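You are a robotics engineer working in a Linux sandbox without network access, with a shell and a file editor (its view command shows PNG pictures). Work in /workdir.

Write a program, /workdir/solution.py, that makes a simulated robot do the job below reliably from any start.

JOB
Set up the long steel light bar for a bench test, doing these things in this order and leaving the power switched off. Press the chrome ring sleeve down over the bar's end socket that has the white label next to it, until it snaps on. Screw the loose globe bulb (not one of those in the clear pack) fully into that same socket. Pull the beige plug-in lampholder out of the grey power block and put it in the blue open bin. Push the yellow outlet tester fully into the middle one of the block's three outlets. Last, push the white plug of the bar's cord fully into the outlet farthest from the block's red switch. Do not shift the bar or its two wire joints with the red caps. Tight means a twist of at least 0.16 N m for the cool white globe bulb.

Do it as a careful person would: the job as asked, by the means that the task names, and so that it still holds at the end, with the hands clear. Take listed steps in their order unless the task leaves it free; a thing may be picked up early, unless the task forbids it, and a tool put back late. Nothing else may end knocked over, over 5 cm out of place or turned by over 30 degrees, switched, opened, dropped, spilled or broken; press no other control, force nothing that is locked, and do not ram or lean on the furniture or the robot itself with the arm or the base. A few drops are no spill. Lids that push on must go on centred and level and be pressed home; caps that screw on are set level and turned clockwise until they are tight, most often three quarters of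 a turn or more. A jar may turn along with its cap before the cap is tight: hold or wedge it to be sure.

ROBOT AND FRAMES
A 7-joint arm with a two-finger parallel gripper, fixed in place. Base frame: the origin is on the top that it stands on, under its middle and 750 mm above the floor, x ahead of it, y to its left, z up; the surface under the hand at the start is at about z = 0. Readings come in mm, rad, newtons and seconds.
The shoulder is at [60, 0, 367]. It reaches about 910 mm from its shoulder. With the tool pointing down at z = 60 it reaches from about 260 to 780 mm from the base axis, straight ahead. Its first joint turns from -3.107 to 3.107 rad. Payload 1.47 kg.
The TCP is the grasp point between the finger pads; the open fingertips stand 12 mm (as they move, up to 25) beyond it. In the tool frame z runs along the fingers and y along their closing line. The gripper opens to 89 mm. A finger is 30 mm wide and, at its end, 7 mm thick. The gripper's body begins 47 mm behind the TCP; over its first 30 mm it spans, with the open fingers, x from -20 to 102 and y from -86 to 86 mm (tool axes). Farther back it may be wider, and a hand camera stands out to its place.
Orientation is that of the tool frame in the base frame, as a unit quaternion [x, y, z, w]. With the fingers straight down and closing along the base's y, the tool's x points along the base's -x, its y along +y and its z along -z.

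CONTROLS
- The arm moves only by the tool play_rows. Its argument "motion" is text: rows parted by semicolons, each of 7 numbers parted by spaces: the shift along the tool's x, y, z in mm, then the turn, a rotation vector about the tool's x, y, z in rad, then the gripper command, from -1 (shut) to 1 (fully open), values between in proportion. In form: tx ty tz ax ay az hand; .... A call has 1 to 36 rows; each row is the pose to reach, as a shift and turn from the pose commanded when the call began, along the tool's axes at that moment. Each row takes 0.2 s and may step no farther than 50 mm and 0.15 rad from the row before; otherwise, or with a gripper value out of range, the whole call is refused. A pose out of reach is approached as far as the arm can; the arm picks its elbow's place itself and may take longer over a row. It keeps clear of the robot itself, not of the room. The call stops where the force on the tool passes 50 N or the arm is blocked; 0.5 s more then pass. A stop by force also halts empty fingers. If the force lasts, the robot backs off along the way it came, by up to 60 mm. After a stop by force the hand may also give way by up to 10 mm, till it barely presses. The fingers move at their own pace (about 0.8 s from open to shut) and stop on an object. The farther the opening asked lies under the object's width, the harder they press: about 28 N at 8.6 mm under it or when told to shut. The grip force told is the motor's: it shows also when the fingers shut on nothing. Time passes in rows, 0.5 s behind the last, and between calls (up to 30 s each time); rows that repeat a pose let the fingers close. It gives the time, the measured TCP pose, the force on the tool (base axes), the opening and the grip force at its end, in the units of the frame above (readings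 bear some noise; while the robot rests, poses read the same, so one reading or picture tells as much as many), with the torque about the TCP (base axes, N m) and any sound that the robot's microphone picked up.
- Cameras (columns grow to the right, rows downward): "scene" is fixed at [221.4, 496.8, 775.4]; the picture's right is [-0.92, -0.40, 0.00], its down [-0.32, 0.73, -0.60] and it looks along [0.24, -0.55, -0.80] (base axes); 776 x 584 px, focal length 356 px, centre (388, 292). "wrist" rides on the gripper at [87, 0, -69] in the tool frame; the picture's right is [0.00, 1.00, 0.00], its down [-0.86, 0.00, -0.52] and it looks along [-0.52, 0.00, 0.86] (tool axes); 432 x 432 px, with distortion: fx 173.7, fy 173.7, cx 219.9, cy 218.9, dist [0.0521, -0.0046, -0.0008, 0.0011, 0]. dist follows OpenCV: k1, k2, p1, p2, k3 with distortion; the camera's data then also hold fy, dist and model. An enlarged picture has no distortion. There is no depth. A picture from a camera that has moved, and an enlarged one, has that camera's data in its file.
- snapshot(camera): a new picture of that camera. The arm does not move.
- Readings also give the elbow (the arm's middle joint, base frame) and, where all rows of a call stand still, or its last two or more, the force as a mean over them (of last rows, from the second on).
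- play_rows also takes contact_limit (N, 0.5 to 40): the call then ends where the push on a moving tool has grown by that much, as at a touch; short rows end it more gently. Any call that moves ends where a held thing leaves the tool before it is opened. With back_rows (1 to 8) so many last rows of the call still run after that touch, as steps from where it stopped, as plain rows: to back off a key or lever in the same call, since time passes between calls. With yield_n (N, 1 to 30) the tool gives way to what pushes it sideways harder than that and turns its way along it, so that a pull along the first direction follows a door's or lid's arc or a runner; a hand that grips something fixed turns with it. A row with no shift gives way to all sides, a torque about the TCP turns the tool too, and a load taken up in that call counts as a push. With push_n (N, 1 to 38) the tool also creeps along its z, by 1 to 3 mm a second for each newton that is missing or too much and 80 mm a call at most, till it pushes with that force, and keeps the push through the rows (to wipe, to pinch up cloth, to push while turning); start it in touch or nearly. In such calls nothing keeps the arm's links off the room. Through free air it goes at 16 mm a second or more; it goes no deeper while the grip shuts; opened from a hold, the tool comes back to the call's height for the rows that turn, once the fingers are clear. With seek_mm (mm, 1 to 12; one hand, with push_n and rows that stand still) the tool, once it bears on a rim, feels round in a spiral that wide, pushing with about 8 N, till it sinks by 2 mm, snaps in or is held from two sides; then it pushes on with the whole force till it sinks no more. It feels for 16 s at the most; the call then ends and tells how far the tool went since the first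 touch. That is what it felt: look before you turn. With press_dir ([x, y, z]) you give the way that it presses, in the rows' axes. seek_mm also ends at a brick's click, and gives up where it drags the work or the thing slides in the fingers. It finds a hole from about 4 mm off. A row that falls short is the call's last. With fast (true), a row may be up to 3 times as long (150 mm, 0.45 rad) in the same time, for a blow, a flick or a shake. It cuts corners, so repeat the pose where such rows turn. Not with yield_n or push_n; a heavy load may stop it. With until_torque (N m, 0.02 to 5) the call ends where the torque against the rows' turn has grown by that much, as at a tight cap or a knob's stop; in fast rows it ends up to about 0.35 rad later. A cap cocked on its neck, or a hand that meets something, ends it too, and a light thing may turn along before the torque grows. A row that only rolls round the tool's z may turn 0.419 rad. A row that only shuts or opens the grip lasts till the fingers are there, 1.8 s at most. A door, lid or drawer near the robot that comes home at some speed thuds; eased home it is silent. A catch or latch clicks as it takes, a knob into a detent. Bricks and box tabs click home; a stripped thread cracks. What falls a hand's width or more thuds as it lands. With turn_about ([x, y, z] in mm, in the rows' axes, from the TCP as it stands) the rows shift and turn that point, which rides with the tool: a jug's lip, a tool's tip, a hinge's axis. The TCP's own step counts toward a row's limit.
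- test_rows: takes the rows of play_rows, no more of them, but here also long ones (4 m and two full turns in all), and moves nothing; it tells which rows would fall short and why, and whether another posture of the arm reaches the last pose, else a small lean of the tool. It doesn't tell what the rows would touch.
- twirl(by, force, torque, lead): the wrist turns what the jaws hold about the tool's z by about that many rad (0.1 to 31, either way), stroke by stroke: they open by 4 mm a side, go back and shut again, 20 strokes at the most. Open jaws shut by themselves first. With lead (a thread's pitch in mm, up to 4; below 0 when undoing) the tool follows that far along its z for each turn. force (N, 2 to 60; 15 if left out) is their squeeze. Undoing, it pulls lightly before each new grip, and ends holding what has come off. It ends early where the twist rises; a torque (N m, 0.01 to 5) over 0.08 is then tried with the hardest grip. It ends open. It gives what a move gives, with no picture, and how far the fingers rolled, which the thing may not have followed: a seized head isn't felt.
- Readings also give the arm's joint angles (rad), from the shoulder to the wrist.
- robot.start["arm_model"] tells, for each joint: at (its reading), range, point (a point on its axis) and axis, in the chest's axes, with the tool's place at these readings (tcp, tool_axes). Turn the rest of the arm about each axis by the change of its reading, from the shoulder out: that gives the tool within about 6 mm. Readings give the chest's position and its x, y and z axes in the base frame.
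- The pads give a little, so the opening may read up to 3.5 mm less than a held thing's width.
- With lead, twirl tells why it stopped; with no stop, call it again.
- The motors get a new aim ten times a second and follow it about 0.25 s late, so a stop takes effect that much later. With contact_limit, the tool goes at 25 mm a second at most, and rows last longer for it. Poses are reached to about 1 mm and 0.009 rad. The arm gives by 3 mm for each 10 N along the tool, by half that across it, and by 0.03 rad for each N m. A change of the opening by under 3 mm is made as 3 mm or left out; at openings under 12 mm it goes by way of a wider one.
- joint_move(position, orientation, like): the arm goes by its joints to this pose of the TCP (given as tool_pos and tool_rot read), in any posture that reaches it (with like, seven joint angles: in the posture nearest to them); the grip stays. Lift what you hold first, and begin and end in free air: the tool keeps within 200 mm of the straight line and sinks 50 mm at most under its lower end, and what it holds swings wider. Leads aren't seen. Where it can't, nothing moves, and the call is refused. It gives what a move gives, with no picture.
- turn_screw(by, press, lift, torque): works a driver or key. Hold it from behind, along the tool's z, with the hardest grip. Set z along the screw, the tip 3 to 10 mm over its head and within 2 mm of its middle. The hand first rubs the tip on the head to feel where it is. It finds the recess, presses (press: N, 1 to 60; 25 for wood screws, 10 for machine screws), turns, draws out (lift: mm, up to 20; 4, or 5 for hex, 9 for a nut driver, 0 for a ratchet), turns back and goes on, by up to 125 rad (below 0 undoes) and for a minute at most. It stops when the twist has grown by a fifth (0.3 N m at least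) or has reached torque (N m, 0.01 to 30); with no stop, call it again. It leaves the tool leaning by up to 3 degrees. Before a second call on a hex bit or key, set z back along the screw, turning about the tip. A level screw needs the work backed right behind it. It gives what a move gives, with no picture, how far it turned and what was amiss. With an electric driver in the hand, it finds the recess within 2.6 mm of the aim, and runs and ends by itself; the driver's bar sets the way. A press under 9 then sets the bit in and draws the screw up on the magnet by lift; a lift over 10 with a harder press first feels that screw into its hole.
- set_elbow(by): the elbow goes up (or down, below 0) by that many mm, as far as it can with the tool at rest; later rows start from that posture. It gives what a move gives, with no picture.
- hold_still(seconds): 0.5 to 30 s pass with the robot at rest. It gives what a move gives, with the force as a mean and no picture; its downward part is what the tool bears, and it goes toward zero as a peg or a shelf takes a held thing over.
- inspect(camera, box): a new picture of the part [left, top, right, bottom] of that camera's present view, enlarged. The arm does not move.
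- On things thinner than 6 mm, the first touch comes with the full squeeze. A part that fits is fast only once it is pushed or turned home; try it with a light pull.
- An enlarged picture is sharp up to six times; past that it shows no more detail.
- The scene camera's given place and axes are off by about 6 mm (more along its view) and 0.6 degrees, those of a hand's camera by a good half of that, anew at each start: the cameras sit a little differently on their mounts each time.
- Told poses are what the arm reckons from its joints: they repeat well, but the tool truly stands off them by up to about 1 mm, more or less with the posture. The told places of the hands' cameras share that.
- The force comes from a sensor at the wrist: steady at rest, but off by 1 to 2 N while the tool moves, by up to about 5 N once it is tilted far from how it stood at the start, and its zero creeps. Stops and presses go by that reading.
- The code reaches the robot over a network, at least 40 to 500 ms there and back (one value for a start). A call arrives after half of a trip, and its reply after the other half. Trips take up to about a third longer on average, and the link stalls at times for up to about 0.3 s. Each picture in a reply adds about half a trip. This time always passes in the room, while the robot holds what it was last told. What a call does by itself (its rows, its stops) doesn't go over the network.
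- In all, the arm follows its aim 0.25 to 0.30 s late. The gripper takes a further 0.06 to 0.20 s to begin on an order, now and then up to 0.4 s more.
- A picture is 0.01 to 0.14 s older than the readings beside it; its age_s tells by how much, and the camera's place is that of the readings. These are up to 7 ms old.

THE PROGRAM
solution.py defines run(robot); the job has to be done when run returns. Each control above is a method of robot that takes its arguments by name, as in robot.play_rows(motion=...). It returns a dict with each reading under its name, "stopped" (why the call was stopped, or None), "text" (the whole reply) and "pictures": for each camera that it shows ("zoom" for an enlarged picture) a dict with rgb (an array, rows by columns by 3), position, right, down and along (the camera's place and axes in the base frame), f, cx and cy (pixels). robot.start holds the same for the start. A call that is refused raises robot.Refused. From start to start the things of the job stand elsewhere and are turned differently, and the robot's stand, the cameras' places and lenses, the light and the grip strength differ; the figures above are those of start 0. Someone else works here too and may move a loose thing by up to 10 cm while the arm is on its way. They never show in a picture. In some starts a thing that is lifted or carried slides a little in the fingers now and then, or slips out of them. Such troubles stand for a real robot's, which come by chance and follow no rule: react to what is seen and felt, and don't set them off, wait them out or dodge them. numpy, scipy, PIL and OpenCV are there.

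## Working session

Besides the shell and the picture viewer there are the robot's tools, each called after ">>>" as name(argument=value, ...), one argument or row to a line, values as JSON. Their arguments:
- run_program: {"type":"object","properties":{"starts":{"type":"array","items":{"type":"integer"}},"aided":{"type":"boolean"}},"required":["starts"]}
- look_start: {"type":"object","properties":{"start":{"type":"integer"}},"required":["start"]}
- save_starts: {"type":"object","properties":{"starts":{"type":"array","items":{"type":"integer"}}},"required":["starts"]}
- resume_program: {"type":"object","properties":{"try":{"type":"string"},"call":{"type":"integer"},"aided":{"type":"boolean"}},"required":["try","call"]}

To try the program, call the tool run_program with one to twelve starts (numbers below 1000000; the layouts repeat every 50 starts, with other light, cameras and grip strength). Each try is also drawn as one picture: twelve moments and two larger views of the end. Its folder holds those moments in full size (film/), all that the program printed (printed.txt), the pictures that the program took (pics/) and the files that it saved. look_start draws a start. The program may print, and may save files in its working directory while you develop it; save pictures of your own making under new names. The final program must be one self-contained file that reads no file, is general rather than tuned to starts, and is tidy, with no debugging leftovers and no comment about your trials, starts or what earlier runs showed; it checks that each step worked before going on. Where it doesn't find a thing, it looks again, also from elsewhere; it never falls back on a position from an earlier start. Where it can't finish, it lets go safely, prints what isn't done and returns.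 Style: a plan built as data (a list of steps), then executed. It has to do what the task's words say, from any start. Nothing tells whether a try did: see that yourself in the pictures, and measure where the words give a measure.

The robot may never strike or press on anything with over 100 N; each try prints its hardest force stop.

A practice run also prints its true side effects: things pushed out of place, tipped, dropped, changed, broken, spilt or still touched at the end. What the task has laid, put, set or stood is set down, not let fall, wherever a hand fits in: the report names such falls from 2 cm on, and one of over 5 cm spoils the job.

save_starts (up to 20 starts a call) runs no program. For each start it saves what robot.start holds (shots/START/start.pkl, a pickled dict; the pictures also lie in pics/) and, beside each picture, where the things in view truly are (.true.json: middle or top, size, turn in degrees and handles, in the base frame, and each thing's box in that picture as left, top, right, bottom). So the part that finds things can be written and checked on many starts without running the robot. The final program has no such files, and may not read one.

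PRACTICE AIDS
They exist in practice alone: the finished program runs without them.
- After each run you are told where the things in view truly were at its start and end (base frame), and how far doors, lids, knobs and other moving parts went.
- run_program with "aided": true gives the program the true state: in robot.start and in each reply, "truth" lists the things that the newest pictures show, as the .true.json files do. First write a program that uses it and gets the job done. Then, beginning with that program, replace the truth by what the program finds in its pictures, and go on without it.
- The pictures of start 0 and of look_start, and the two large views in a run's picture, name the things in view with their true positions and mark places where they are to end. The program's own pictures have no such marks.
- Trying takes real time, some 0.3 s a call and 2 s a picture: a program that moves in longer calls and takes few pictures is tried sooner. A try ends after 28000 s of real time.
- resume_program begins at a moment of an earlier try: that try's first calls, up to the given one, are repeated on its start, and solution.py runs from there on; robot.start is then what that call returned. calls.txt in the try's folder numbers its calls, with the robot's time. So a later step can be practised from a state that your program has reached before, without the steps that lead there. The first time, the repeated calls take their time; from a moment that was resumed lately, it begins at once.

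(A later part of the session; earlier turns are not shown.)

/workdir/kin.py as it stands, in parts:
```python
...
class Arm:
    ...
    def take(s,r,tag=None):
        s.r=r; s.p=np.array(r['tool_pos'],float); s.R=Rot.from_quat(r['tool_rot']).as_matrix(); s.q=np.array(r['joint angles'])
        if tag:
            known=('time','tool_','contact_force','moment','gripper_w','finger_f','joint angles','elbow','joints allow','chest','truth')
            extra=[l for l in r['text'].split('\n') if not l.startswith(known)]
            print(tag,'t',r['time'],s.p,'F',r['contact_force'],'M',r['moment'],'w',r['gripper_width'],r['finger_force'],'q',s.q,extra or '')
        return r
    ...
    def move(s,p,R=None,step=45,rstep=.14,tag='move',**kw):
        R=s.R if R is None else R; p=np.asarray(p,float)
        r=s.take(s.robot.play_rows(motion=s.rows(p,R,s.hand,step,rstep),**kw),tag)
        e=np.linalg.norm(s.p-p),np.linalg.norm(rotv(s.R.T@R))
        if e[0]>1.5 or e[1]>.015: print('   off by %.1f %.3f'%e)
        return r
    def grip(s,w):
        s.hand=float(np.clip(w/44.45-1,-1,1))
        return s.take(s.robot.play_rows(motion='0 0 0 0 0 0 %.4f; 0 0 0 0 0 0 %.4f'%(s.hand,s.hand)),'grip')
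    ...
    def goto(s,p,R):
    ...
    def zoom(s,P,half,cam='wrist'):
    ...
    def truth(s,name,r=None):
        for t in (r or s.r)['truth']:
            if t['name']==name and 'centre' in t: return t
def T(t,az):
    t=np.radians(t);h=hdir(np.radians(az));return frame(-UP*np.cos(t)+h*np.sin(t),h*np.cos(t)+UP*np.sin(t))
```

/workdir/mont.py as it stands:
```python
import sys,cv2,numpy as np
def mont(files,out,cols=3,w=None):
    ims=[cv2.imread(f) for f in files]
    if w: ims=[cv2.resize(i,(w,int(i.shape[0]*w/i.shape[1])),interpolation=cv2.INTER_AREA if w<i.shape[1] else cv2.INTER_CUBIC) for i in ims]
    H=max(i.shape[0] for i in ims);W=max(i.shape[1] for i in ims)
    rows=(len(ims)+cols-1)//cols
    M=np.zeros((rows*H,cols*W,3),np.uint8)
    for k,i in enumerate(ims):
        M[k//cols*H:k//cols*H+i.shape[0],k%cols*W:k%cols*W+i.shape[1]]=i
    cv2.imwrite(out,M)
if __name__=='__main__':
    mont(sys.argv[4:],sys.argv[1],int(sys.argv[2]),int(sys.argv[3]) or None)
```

>>> run_program(
  starts=[0],
  aided=true,
)

```text
start 0: the program ran to its end; ended at 181 s after 111 calls; force stops 0; side effects: none; picture: runs/008_start0/film.png
truly, at the start (base frame, mm): fourth lampholder middle [279.0, 203.0, 17.0], turned to 0.0 degrees (shut -2.0, open 2.0); plug-in lampholder middle [240.0, -295.0, 53.0], turned -90.0 degrees; parts bin top [442.0, -271.0, 4.0], turned -6.0 degrees; outlet tester middle [328.0, -91.0, 14.0], turned -107.0 degrees; middle bench outlet middle [240.0, -245.0, 31.0], turned -90.0 degrees; extension cord plug middle [71.0, 320.0, 8.0], turned -91.0 degrees; left bench outlet middle [240.0, -195.0, 31.0], turned -90.0 degrees; test button middle [250.0, -334.0, 42.0], slid to -0.0 (shut 0.0, open 3.0); battery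 cap middle [325.0, -177.0, 10.0], turned 99.0 degrees; voltage pen middle [335.0, -250.0, 9.0], turned 99.0 degrees; reset button middle [230.0, -334.0, 42.0], slid to -0.0 (shut 0.0, open 3.0); parts bin middle [442.0, -271.0, 38.0], turned -6.0 degrees; power block switch middle [240.0, -392.0, 44.0], turned to -12.0 degrees (shut -12.0, open 12.0); dimmer knob middle [240.0, -463.0, 47.0], turned to 135.0 degrees (shut -135.0, open 135.0); cool white globe bulb middle [440.0, 50.0, 50.0], turned -90.0 degrees; cross screwdriver middle [345.0, -475.0, 15.0], turned -84.0 degrees
truly, at the end (base frame, mm): fourth lampholder middle [280.0, 203.0, 17.0], turned to -1.5 degrees (shut -2.0, open 2.0); parts bin top [442.0, -271.0, 4.0], turned -6.0 degrees; outlet tester middle [328.0, -91.0, 14.0], turned -107.0 degrees; extension cord plug middle [79.0, 326.0, 8.0], turned -107.0 degrees; cool white globe bulb middle [280.0, 203.0, 66.0], turned -99.0 degrees; chrome socket sleeve middle [281.0, 203.0, 17.0], turned -102.0 degrees; mounting crossbar middle [375.0, 209.0, 1.0], turned -111.0 degrees; extension cord middle [176.0, 253.0, 5.0]; third lampholder middle [290.0, 348.0, 17.0], turned to 0.0 degrees (shut -2.0, open 2.0); black lead middle [272.0, 360.0, 32.0]; white lead middle [265.0, 364.0, 28.0]; neutral cord tail middle [192.0, 335.0, 3.0]; live cord tail middle [209.0, 349.0, 2.0]; white wire splice middle [191.0, 386.0, 7.0], turned -156.0 degrees; wire nut middle [187.0, 395.0, 7.0], turned -156.0 degrees; black wire splice middle [206.0, 411.0, 7.0], turned -130.0 degrees
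truly, parts that move: fourth lampholder turns from -2 (shut) to 2 (open) degrees: 0 at the start, -1.5 to 0 on the way, -1.5 at the end; test button slides from 0 (shut) to 3 (open) mm: -0 at the start, -0 to -0 on the way, -0 at the end; reset button slides from 0 (shut) to 3 (open) mm: -0 at the start, -0 to -0 on the way, -0 at the end; power block switch turns from -12 (shut) to 12 (open) degrees: -12 at the start, -12 to -12 on the way, -12 at the end; dimmer knob turns from -135 (shut) to 135 (open) degrees: 135 at the start, 135 to 135 on the way, 135 at the end; third lampholder turns from -2 (shut) to 2 (open) degrees: 0 at the start, 0 to 0 on the way, 0 at the end
q [ 0.75 -0.19 -0.01  2.85 -0.    0.48  0.22] 
   wanted [279. 203. 150.] [ 0.75 -0.19 -0.    2.85 -0.    0.48  0.22] rot err 0.0020
move t 97.0 [277.5 203.9 120.2] F [-0.4, 0.3, -0.2] M [-0.04, -0.04, 0.0] w 76.8 16.0 q [ 0.75 -0.07  0.    2.86 -0.    0.34  0.23] 
   off by 1.8 0.002
move t 97.9 [279.6 202.4 119.8] F [-0.5, 0.1, -0.6] M [-0.02, -0.06, -0.01] w 76.8 16.9 q [ 0.75 -0.07 -0.    2.86 -0.    0.34  0.22] 
move t 101.1 [279.5 202.5  90.8] F [-0.9, -0.2, 0.1] M [0.02, -0.07, 0.0] w 76.8 16.5 q [ 0.74  0.07  0.    2.85 -0.    0.21  0.22] ["stopped in row 12: the force on the tool changed by as much as was asked; the commanded pose now lies on the row's line, as far along as the tool got"]
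   off by 30.8 0.002
{'name': 'cool white globe bulb', 'centre': [280.0, 203.0, 74.0], 'size': [77.0, 77.0, 100.0], 'yaw': -90.0, 'tilt': 0, 'foot_top_z': [24.0, 123.0]}
twirl t 129.2 [279.7 202.8  87.3] F [-0.1, 0.0, -0.4] M [0.02, 0.0, 0.0] w 88.9 0.0 q [ 0.57  0.09  0.15  2.85 -0.1   0.2   0.32] ['mean force: [-0.02, -0.03, -0.34]', 'fingers rolled: 6.301', 'strokes: 4']
{'name': 'cool white globe bulb', 'centre': [280.0, 203.0, 70.0], 'size': [77.0, 77.0, 100.0], 'yaw': -91.0, 'tilt': 0, 'foot_top_z': [20.0, 120.0]}
twirl t 156.6 [279.8 203.2  85.2] F [-0.2, 0.1, -0.4] M [-0.01, -0.03, -0.01] w 88.9 0.1 q [ 1.27  0.12 -0.46  2.84  0.25  0.21  2.12] ['mean force: [-0.02, -0.18, -0.21]', 'fingers rolled: 5.428', 'strokes: 4', 'stopped: the twist at the wrist rose to the torque asked for']
{'name': 'cool white globe bulb', 'centre': [280.0, 203.0, 66.0], 'size': [77.0, 77.0, 100.0], 'yaw': -89.0, 'tilt': 0, 'foot_top_z': [17.0, 116.0]}
twirl t 168.4 [279.7 203.9  86. ] F [-0.3, 0.3, -0.2] M [-0.05, -0.04, -0.01] w 88.9 0.1 q [ 1.27  0.11 -0.46  2.84  0.24  0.21  2.18] ['mean force: [-0.26, -0.03, -0.1]', 'fingers rolled: 0.017', 'strokes: 2', 'stopped: the twist at the wrist rose to the torque asked for']
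{'name': 'cool white globe bulb', 'centre': [280.0, 203.0, 66.0], 'size': [77.0, 77.0, 100.0], 'yaw': -94.0, 'tilt': 0, 'foot_top_z': [17.0, 116.0]}
twirl t 180.3 [280.2 203.7  86.6] F [-0.3, 0.0, 0.2] M [0.0, -0.05, 0.01] w 88.9 0.0 q [ 1.28  0.11 -0.47  2.84  0.24  0.21  2.24] ['mean force: [0.02, 0.04, 0.09]', 'fingers rolled: 0.017', 'strokes: 2', 'stopped: the twist at the wrist rose to the torque asked for']
{'name': 'cool white globe bulb', 'centre': [280.0, 203.0, 66.0], 'size': [77.0, 77.0, 100.0], 'yaw': -99.0, 'tilt': 0, 'foot_top_z': [17.0, 116.0]}
```

```bash
cd /workdir; grep '^  z' runs/008_start0/printed.txt | awk '{printf "%s/%s%s  ", $2,$6,$7}'; echo; grep -v '^  z' runs/008_start0/printed.txt | sed -n '9,24p' | cut -c1-230; python3 mont.py v/a.png 4 400 $(ls runs/008_start0/pics/*zoom.png | sed -n '2,9p')
```

```text
56.7/-0.2][]  55.3/-0.4][]  55.5/-0.2][]  54.8/10.6][]  54.5/11.5][]  54.1/13.0][]  53.7/12.4][]  53.2/14.0][]  52.5/5.8][]  52.0/18.0][]  51.8/11.8][]  51.5/21.6][]  51.3/19.5][]  51.1/22.2][]  46.3/11.3][]  46.3/13.8][]  46.2/17.0][]  46.2/20.4][]  43.7/16.0][]  43.7/19.6][]  41.3/15.2][]  41.3/17.1][]  41.2/20.0][]  40.7/21.2][]  39.7/21.3][]  39.1/21.3][]  35.0/14.0][]  35.0/16.8][]  35.0/19.3][]  34.9/22.2][]  34.8/24.9][]  31.2/16.2][]  31.2/18.6][]  31.2/22.0][]  31.1/25.0][]  27.4/17.9][]  27.4/19.6][]  27.4/22.2][]  27.3/25.1][]  25.4/22.0][]  25.4/25.3][]  25.4/28.1][]  25.4/31.4][]  25.4/34.4][]  25.3/37.4][]  25.3/34.5][]  25.4/31.4][]  25.4/28.2][]  25.4/25.5][]  25.4/22.1][]  25.4/19.2][]  25.4/16.2][]  25.4/13.0][]  25.5/10.0][]  25.5/7.0][]  25.5/7.3][]  25.5/1.7][]  25.6/0.5][]  26.9/-0.3][]  27.7/-0.4][]  28.6/-0.1][]  29.5/-0.3][]  30.5/-0.1][]  31.3/-0.5][]  32.8/-0.3][]  33.6/-0.6][]  34.6/-0.5][]  35.4/-0.5][]  36.6/-0.5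][]  37.2/-0.4][]  38.7/-0.4][]  39.8/-0.1][]  40.6/-0.6][]  41.6/-0.5][]  43.0/-0.5][]  
move t 11.6 [278.4 202.4  79.6] F [-0.5, -0.1, -0.3] M [0.02, -0.07, 0.02] w 49.5 24.3 q [ 0.75  0.12 -0.    2.85  0.    0.17  0.22] 
move t 12.5 [280.  203.5  57.6] F [-0.2, 0.1, 0.1] M [-0.01, -0.03, 0.0] w 49.5 24.3 q [0.74 0.24 0.   2.83 0.   0.08 0.22] 
{'name': 'chrome socket sleeve', 'centre': [279.0, 204.0, 34.0], 'size': [50.0, 50.0, 22.0], 'yaw': -94.0, 'tilt': 0, 'foot_top_z': [22.0, 45.0]}
grip t 79.5 [279.3 203.9  43. ] F [0.1, 0.0, -0.4] M [0.0, 0.02, 0.0] w 69.4 0.0 q [ 0.75  0.31 -0.    2.81  0.    0.02  0.22] ['mean force: [0.02, 0.07, -0.31]']
move t 80.9 [279.3 202.3 150. ] F [0.1, 0.5, 0.0] M [-0.08, 0.02, -0.01] w 69.4 0.2 q [ 0.74 -0.2   0.    2.85  0.    0.48  0.22] 
{'name': 'chrome socket sleeve', 'centre': [278.0, 203.0, 17.0], 'size': [50.0, 50.0, 22.0], 'yaw': -92.0, 'tilt': 7, 'foot_top_z': [1.0, 32.0]}
grip t 82.6 [279.3 202.4 149.9] F [-0.1, 0.5, 0.1] M [-0.07, -0.01, -0.01] w 88.5 0.1 q [ 0.74 -0.19  0.    2.85  0.    0.48  0.22] ['mean force: [0.0, 0.46, 0.15]']
goto t 84.3 [440.3  49.4 161.4] F [-0.8, 0.4, 0.0] M [-0.06, -0.12, -0.01] w 88.5 0.1 q [ 0.23  0.03 -0.1   2.56  0.01  0.56 -0.4 ] 
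   wanted [440.   50.  161.5] [ 0.13  0.03 -0.    2.56  0.    0.56 -0.39] rot err 0.0028
move t 88.8 [439.5  50.1  66.4] F [0.0, 0.2, 0.0] M [-0.03, 0.0, 0.0] w 88.5 0.0 q [ 0.12  0.34  0.01  2.55 -0.01  0.25 -0.39] 
grip t 91.2 [439.4  50.   66.9] F [-0.2, 0.0, 0.1] M [0.0, -0.01, 0.0] w 76.8 16.3 q [ 0.12  0.34  0.01  2.56 -0.01  0.25 -0.39] ['mean force: [-0.16, 0.15, 0.1]']
move t 92.6 [439.6  50.3 161.1] F [-0.5, 0.5, -0.5] M [-0.08, -0.07, 0.0] w 76.8 16.7 q [ 0.12  0.03  0.01  2.56  0.    0.55 -0.39] 
{'name': 'cool white globe bulb', 'centre': [440.0, 51.0, 144.0], 'size': [77.0, 77.0, 100.0], 'yaw': -90.0, 'tilt': 0, 'foot_top_z': [94.0, 194.0]}
goto t 95.4 [279.7 202.4 149.7] F [-0.2, 0.0, -0.6] M [0.0, -0.02, 0.01] w 76.8 16.5 q [ 0.75 -0.19 -0.01  2.85 -0.    0.48  0.22] 
   wanted [279. 203. 150.] [ 0.75 -0.19 -0.    2.85 -0.    0.48  0.22] rot err 0.0020
move t 97.0 [277.5 203.9 120.2] F [-0.4, 0.3, -0.2] M [-0.04, -0.04, 0.0] w 76.8 16.0 q [ 0.75 -0.07  0.    2.86 -0.    0.34  0.23] 
```

View /workdir/v/a.png

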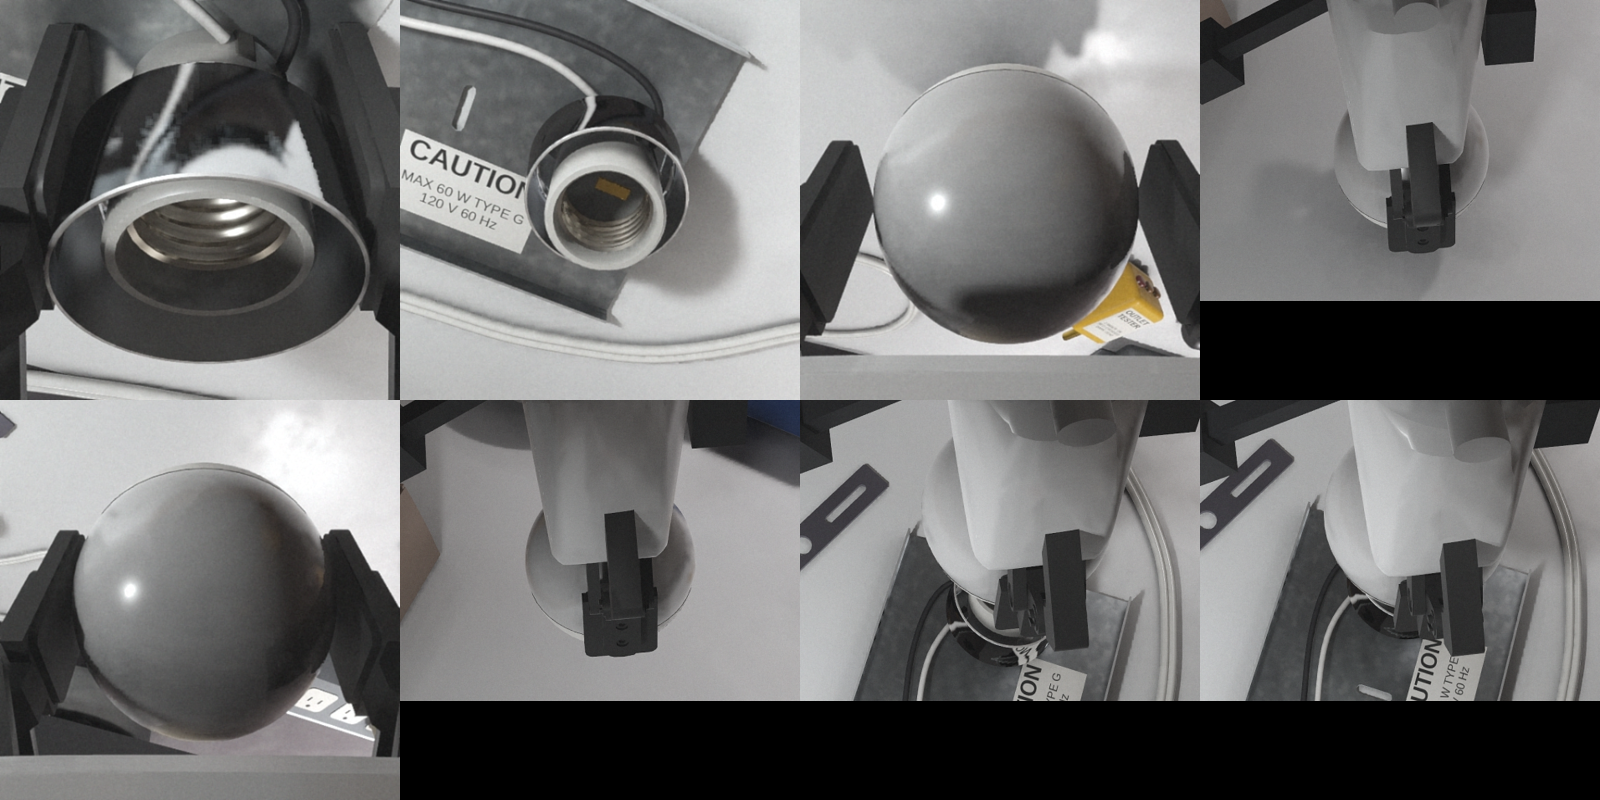

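```bash
cd /workdir; cat >> kin.py <<'E'
def steps(a,d,n,stop,v=None):
    s=''
    for k in range(n):
        w=a.R.T@(np.array([0,0,-1.]) if v is None else v)*d
        r=a.take(a.robot.play_rows(motion='%f %f %f 0 0 0 %f'%(*w,a.hand)))
        s+='%.1f/%.0f%s '%(a.p[2],r['contact_force'][2],''.join(l for l in r['text'].split('\n') if 'sound' in l or 'stopped' in l or 'heard' in l))
        if abs(r['contact_force'][2])>stop and r['contact_force'][2]*d>0 or r['stopped']: break
    print('steps',s)
def tr(a,name,P=None,cam='wrist',half=60):
    t=a.truth(name,a.zoom(a.p if P is None else P,half,cam))
    print('TRUTH',t and {k:v for k,v in t.items() if k not in('size','box')})
    return t
E
cat kin.py > solution.py; cat >> solution.py <<'E'
def run(robot):
    a=Arm(robot); out={}
    S=np.array([279,203,0.]); 
    R=T(0,30); N='chrome socket sleeve'
    a.goto([447.5,277,150],R)
    a.grip(70)
    a.move([447.5,277,32])
    a.grip(40)
    a.move([447.5,277,120])
    a.goto(S+[0,0,110],R)
    a.move(S+[0,0,80]); a.move(S+[0,0,60],step=5)
    steps(a,1,12,7); tr(a,N)
    a.grip(60); tr(a,N)
    a.move(S+[0,0,80]); a.grip(42); tr(a,N)
    a.move(S+[0,0,71],step=3)
    steps(a,1,30,44); tr(a,N)
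    a.move(S+[0,0,80]); a.grip(60); tr(a,N)
    a.move(S+[0,0,52],step=5); a.grip(40)
    steps(a,-1,6,4); tr(a,N)
    a.grip(60);a.move(S+[0,0,150]); tr(a,N,S)
    L=np.array([240,-295,0.]); N='plug-in lampholder'
    a.goto(L+[0,0,160],T(0,-90)); a.grip(55)
    a.move(L+[0,0,74]); a.grip(0); tr(a,N)
    steps(a,-1,30,45); tr(a,N)
    a.move(L+[0,0,150]); tr(a,N,half=90);tr(a,N,cam='scene',half=30)
E
```

```text
(no output)
```

>>> run_program(
  starts=[0],
  aided=true,
)

```text
start 0: the program ran to its end; ended at 102 s after 107 calls; force stops 0; side effects: socket adapter is still touched; picture: runs/009_start0/film.png
truly, at the start (base frame, mm): fourth lampholder middle [279.0, 203.0, 17.0], turned to 0.0 degrees (shut -2.0, open 2.0); plug-in lampholder middle [240.0, -295.0, 53.0], turned -90.0 degrees; parts bin top [442.0, -271.0, 4.0], turned -6.0 degrees; outlet tester middle [328.0, -91.0, 14.0], turned -107.0 degrees; middle bench outlet middle [240.0, -245.0, 31.0], turned -90.0 degrees; extension cord plug middle [71.0, 320.0, 8.0], turned -91.0 degrees; left bench outlet middle [240.0, -195.0, 31.0], turned -90.0 degrees; test button middle [250.0, -334.0, 42.0], slid to -0.0 (shut 0.0, open 3.0); battery cap middle [325.0, -177.0, 10.0], turned 99.0 degrees; voltage pen middle [335.0, -250.0, 9.0], turned 99.0 degrees; reset button middle [230.0, -334.0, 42.0], slid to -0.0 (shut 0.0, open 3.0); parts bin middle [442.0, -271.0, 38.0], turned -6.0 degrees; power block switch middle [240.0, -392.0, 44.0], turned to -12.0 degrees (shut -12.0, open 12.0); dimmer knob middle [240.0, -463.0, 47.0], turned to 135.0 degrees (shut -135.0, open 135.0); cool white globe bulb middle [440.0, 50.0, 50.0], turned -90.0 degrees; cross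 screwdriver middle [345.0, -475.0, 15.0], turned -84.0 degrees
truly, at the end (base frame, mm): fourth lampholder middle [280.0, 203.0, 17.0], turned to -0.0 degrees (shut -2.0, open 2.0); plug-in lampholder middle [240.0, -296.0, 130.0], turned -85.0 degrees; parts bin top [442.0, -271.0, 4.0], turned -6.0 degrees; outlet tester middle [328.0, -91.0, 14.0], turned -107.0 degrees; middle bench outlet middle [240.0, -245.0, 31.0], turned -90.0 degrees; extension cord plug middle [71.0, 320.0, 8.0], turned -91.0 degrees; left bench outlet middle [240.0, -195.0, 31.0], turned -90.0 degrees; reset button middle [230.0, -334.0, 42.0], slid to -0.0 (shut 0.0, open 3.0); test button middle [250.0, -334.0, 42.0], slid to -0.0 (shut 0.0, open 3.0); power block switch middle [240.0, -392.0, 44.0], turned to -12.0 degrees (shut -12.0, open 12.0); voltage pen button middle [338.0, -264.0, 20.0], slid to -0.0 (shut 0.0, open 2.0); voltage pen middle [335.0, -250.0, 9.0], turned 99.0 degrees; dimmer knob middle [240.0, -463.0, 47.0], turned to 135.0 degrees (shut -135.0, open 135.0); battery cap middle [325.0, -177.0, 10.0], turned 99.0 degrees; parts bin middle [442.0, -271.0, 38.0], turned -6.0 degrees; cross screwdriver middle [345.0, -475.0, 15.0], turned -84.0 degrees
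truly, parts that move: fourth lampholder turns from -2 (shut) to 2 (open) degrees: 0 at the start, 0 to 0 on the way, -0 at the end; test button slides from 0 (shut) to 3 (open) mm: -0 at the start, -0 to -0 on the way, -0 at the end; reset button slides from 0 (shut) to 3 (open) mm: -0 at the start, -0 to -0 on the way, -0 at the end; power block switch turns from -12 (shut) to 12 (open) degrees: -12 at the start, -12 to -12 on the way, -12 at the end; dimmer knob turns from -135 (shut) to 135 (open) degrees: 135 at the start, 135 to 135 on the way, 135 at the end; third lampholder turns from -2 (shut) to 2 (open) degrees: 0 at the start, 0 to 0 on the way, -0 at the end; voltage pen button slides from 0 (shut) to 2 (open) mm: -0 at the start, -0 to -0 on the way, -0 at the end
2.0]}
move t 55.9 [279.  202.8  52.5] F [0.0, -0.1, 0.1] M [0.02, 0.02, 0.0] w 60.1 0.0 q [ 0.74  0.26  0.    2.83 -0.02  0.05  0.23] 
grip t 57.1 [279.2 202.8  53.1] F [0.0, 0.3, 2.0] M [0.03, -0.09, 0.01] w 40.2 0.2 q [ 0.74  0.26  0.    2.83 -0.02  0.06  0.23] ['mean force: [-0.18, -0.06, 1.44]']
steps 53.2/0 54.1/0 54.9/-0 56.1/0 56.9/-0 58.1/-0 
TRUTH {'name': 'chrome socket sleeve', 'centre': [280.0, 203.0, 17.0], 'yaw': -91.0, 'tilt': 8, 'foot_top_z': [1.0, 32.0]}
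grip t 63.9 [278.7 202.5  58. ] F [-0.2, 0.5, 0.0] M [-0.07, -0.03, -0.01] w 60.1 0.1 q [ 0.74  0.23  0.01  2.83 -0.02  0.08  0.23] ['mean force: [-0.27, 0.3, -0.19]']
move t 65.4 [278.7 203.1 150.1] F [-0.2, -0.1, -0.4] M [0.02, -0.02, 0.0] w 60.1 0.1 q [ 0.73 -0.19  0.03  2.85  0.01  0.48  0.22] 
TRUTH {'name': 'chrome socket sleeve', 'centre': [280.0, 203.0, 17.0], 'yaw': -91.0, 'tilt': 8, 'foot_top_z': [1.0, 32.0]}
goto t 68.5 [ 239.9 -295.7  160.3] F [0.0, 0.0, -0.1] M [0.0, 0.03, 0.01] w 60.1 0.0 q [-1.   -0.07 -0.02  2.69  0.    0.53  0.55] 
   wanted [ 240. -295.  160.] [-1.02 -0.08 -0.    2.69 -0.    0.53  0.55] rot err 0.0040
grip t 69.8 [ 240.2 -295.5  160.1] F [-0.2, 0.1, -0.5] M [-0.01, -0.01, 0.01] w 55.0 0.0 q [-1.   -0.07 -0.02  2.69  0.    0.53  0.55] ['mean force: [-0.1, -0.01, -0.4]']
move t 70.8 [ 239.8 -295.    74.1] F [-0.4, -0.4, -0.3] M [0.06, -0.05, 0.0] w 55.0 0.1 q [-0.99  0.24 -0.02  2.68  0.04  0.22  0.52] 
grip t 72.3 [ 239.6 -294.5   73.8] F [-0.5, 0.1, 0.0] M [0.01, -0.04, 0.0] w 35.1 27.7 q [-0.99  0.24 -0.02  2.69  0.04  0.22  0.52] ['mean force: [-0.44, 0.33, -0.06]']
TRUTH {'name': 'plug-in lampholder', 'centre': [240.0, -295.0, 53.0], 'yaw': -90.0, 'tilt': 1, 'foot_top_z': [24.0, 82.0]}
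steps 73.8/-4 73.8/-6 73.8/-10 73.8/-13 73.8/-17 73.9/-20 74.8/-20 76.0/-18 76.9/-20 82.6/-6 83.6/-8 86.6/-2heard: pop 87.5/-2 88.7/-1 88.4/-0 90.3/-0 91.2/-0 92.2/-1 93.0/-1 93.7/-0 94.8/-1 95.5/-0 96.3/-1 98.4/-1 99.3/-0 99.9/-0 101.0/-0 102.0/-0 102.6/-0 103.6/-0 
TRUTH {'name': 'plug-in lampholder', 'centre': [240.0, -295.0, 83.0], 'yaw': -90.0, 'tilt': 1, 'foot_top_z': [54.0, 111.0]}
move t 101.1 [ 239.3 -294.4  150.8] F [-0.3, -0.1, -0.8] M [0.01, -0.04, 0.0] w 35.1 28.4 q [-0.97 -0.05 -0.05  2.69 -0.    0.5   0.55] 
TRUTH {'name': 'plug-in lampholder', 'centre': [240.0, -295.0, 131.0], 'yaw': -85.0, 'tilt': 0, 'foot_top_z': [102.0, 159.0]}
TRUTH {'name': 'plug-in lampholder', 'centre': [240.0, -296.0, 131.0], 'yaw': -85.0, 'tilt': 0, 'foot_top_z': [102.0, 159.0]}
```

```bash
cd /workdir; sed -n '8,24p' runs/009_start0/printed.txt | cut -c1-330; python3 mont.py v/a.png 4 400 $(ls runs/009_start0/pics/*zoom.png | sed -n '1,4p;7,8p;10,11p')
```

```text
   wanted [279. 203. 110.] [ 0.75 -0.02 -0.    2.86 -0.    0.3   0.22] rot err 0.0022
move t 11.5 [278.3 203.2  79.6] F [-0.5, 0.7, 0.0] M [-0.06, -0.04, 0.03] w 49.5 24.6 q [0.73 0.13 0.01 2.85 0.   0.17 0.22] 
move t 12.9 [279.9 202.8  60.6] F [-0.3, 0.1, 0.0] M [-0.01, -0.05, 0.01] w 49.5 24.7 q [ 0.74  0.22  0.01  2.83 -0.01  0.09  0.23] 
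steps 59.3/-0 58.4/0 57.2/0 56.0/-0 55.3/0 55.2/5 55.0/9 
TRUTH {'name': 'chrome socket sleeve', 'centre': [280.0, 203.0, 34.0], 'yaw': -90.0, 'tilt': 0, 'foot_top_z': [23.0, 45.0]}
grip t 20.8 [280.  203.   53.5] F [-0.6, 0.3, 0.3] M [-0.05, -0.08, 0.0] w 59.7 0.1 q [ 0.74  0.26  0.01  2.82 -0.01  0.07  0.23] ['mean force: [-0.65, 0.0, 2.03]']
TRUTH {'name': 'chrome socket sleeve', 'centre': [279.0, 203.0, 17.0], 'yaw': -91.0, 'tilt': 8, 'foot_top_z': [1.0, 32.0]}
move t 21.9 [278.8 202.4  80. ] F [-0.2, 0.5, 0.0] M [-0.07, -0.02, 0.0] w 59.7 0.1 q [ 0.73  0.12  0.01  2.85 -0.01  0.17  0.23] 
grip t 23.4 [278.9 202.5  79.8] F [-0.2, 0.5, -0.3] M [-0.09, -0.01, 0.0] w 41.7 0.0 q [ 0.73  0.12  0.01  2.85 -0.01  0.17  0.22] ['mean force: [-0.3, 0.39, -0.12]']
TRUTH {'name': 'chrome socket sleeve', 'centre': [279.0, 203.0, 17.0], 'yaw': -91.0, 'tilt': 8, 'foot_top_z': [1.0, 32.0]}
move t 24.9 [279.3 202.7  71.5] F [0.0, 0.4, 0.0] M [-0.05, 0.01, 0.0] w 41.7 0.1 q [ 0.73  0.17  0.01  2.84 -0.01  0.14  0.23] 
steps 70.0/0 68.8/-0 68.0/-0 67.0/-1 66.0/-0 65.0/0 63.7/0 62.8/0 61.6/0 60.7/0 59.7/-0 58.7/0 57.9/0 56.6/-0 55.6/0 54.6/-0 53.5/0 53.1/0 52.9/3 52.7/6 52.6/6 52.2/9 52.0/12 52.6/15 52.5/17 52.4/19 52.2/22 52.1/25 51.8/28 51.7/31 
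TRUTH {'name': 'chrome socket sleeve', 'centre': [280.0, 203.0, 16.0], 'yaw': -91.0, 'tilt': 7, 'foot_top_z': [1.0, 32.0]}
move t 52.9 [278.9 201.   69.1] F [0.0, 0.3, -0.2] M [-0.05, 0.0, -0.01] w 42.1 0.0 q [ 0.73  0.17  0.01  2.85 -0.01  0.12  0.23] ['stopped in row 1: the held thing left the tool; the commanded pose is now the measured one']
   off by 11.1 0.015
grip t 54.2 [278.9 201.1  69.2] F [-0.3, 0.4, -0.1] M [-0.05, -0.04, -0.01] w 60.1 0.0 q [ 0.73  0.17  0.01  2.85 -0.01  0.12  0.23] ['mean force: [-0.1, 0.22, -0.25]']
TRUTH {'name': 'chrome socket sleeve', 'centre': [280.0, 203.0, 17.0], 'yaw': -91.0, 'tilt': 8, 'foot_top_z': [1.0, 32.0]}
```

View /workdir/v/a.png

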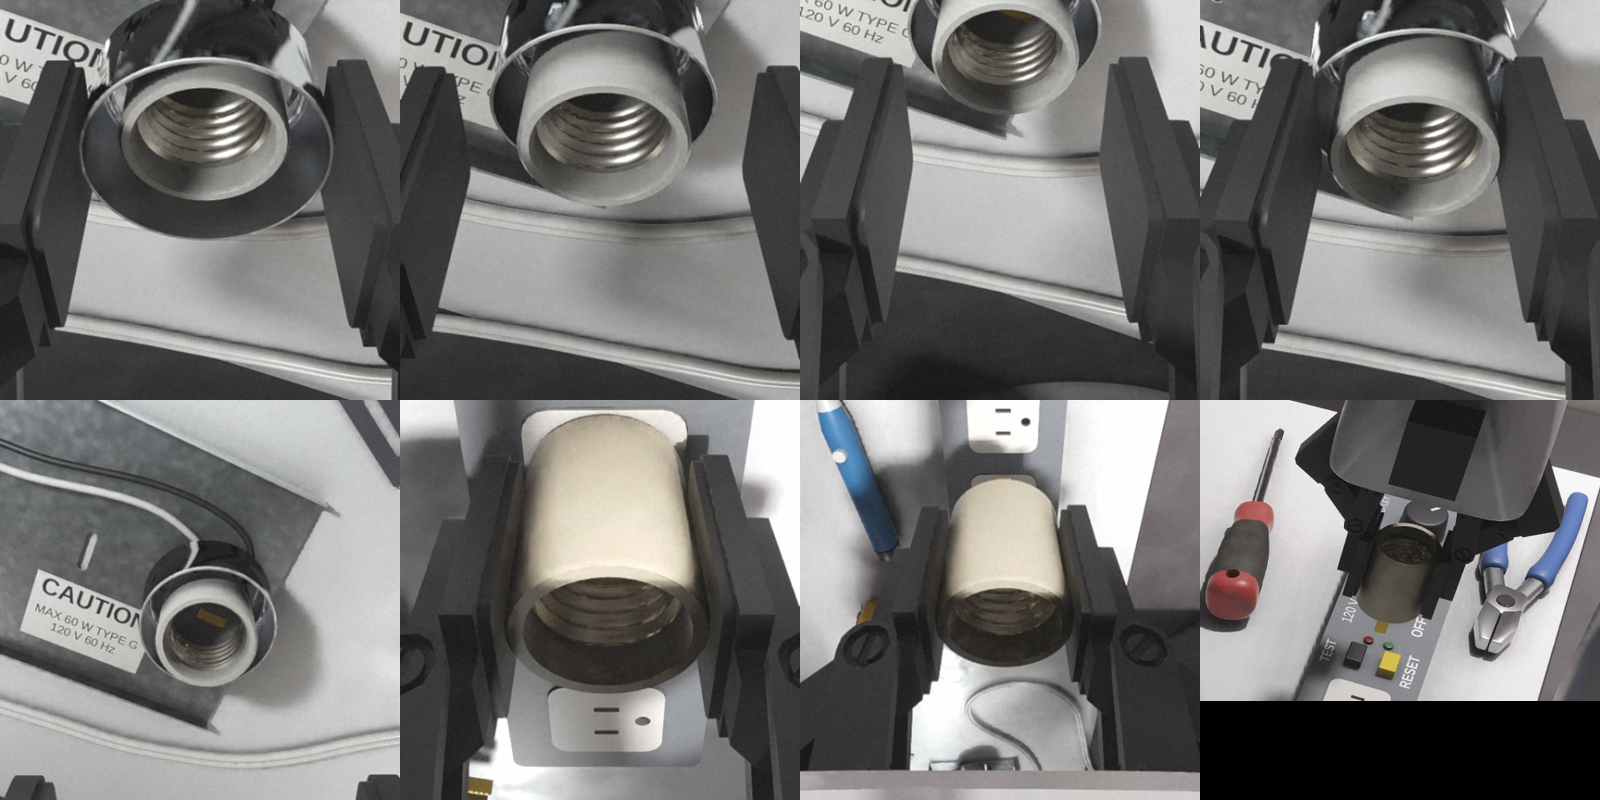

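```bash
cd /workdir; cat kin.py > solution.py; cat >> solution.py <<'E'
def run(robot):
    a=Arm(robot); out={}
    o=np.array(a.truth('middle bench outlet')['centre'])-[240,-245,31]
    S=np.array([279,203,0.])+o; 
    R=T(0,30); N='chrome socket sleeve'
    a.goto(o+[447.5,277,150],R)
    a.grip(70)
    a.move(o+[447.5,277,32])
    a.grip(0)
    a.move(o+[447.5,277,120])
    a.goto(S+[0,0,110],R)
    a.move(S+[0,0,80]); a.move(S+[0,0,60],step=5)
    steps(a,1,25,40); tr(a,N)
    a.grip(60); tr(a,N)
E
```

```text
(no output)
```

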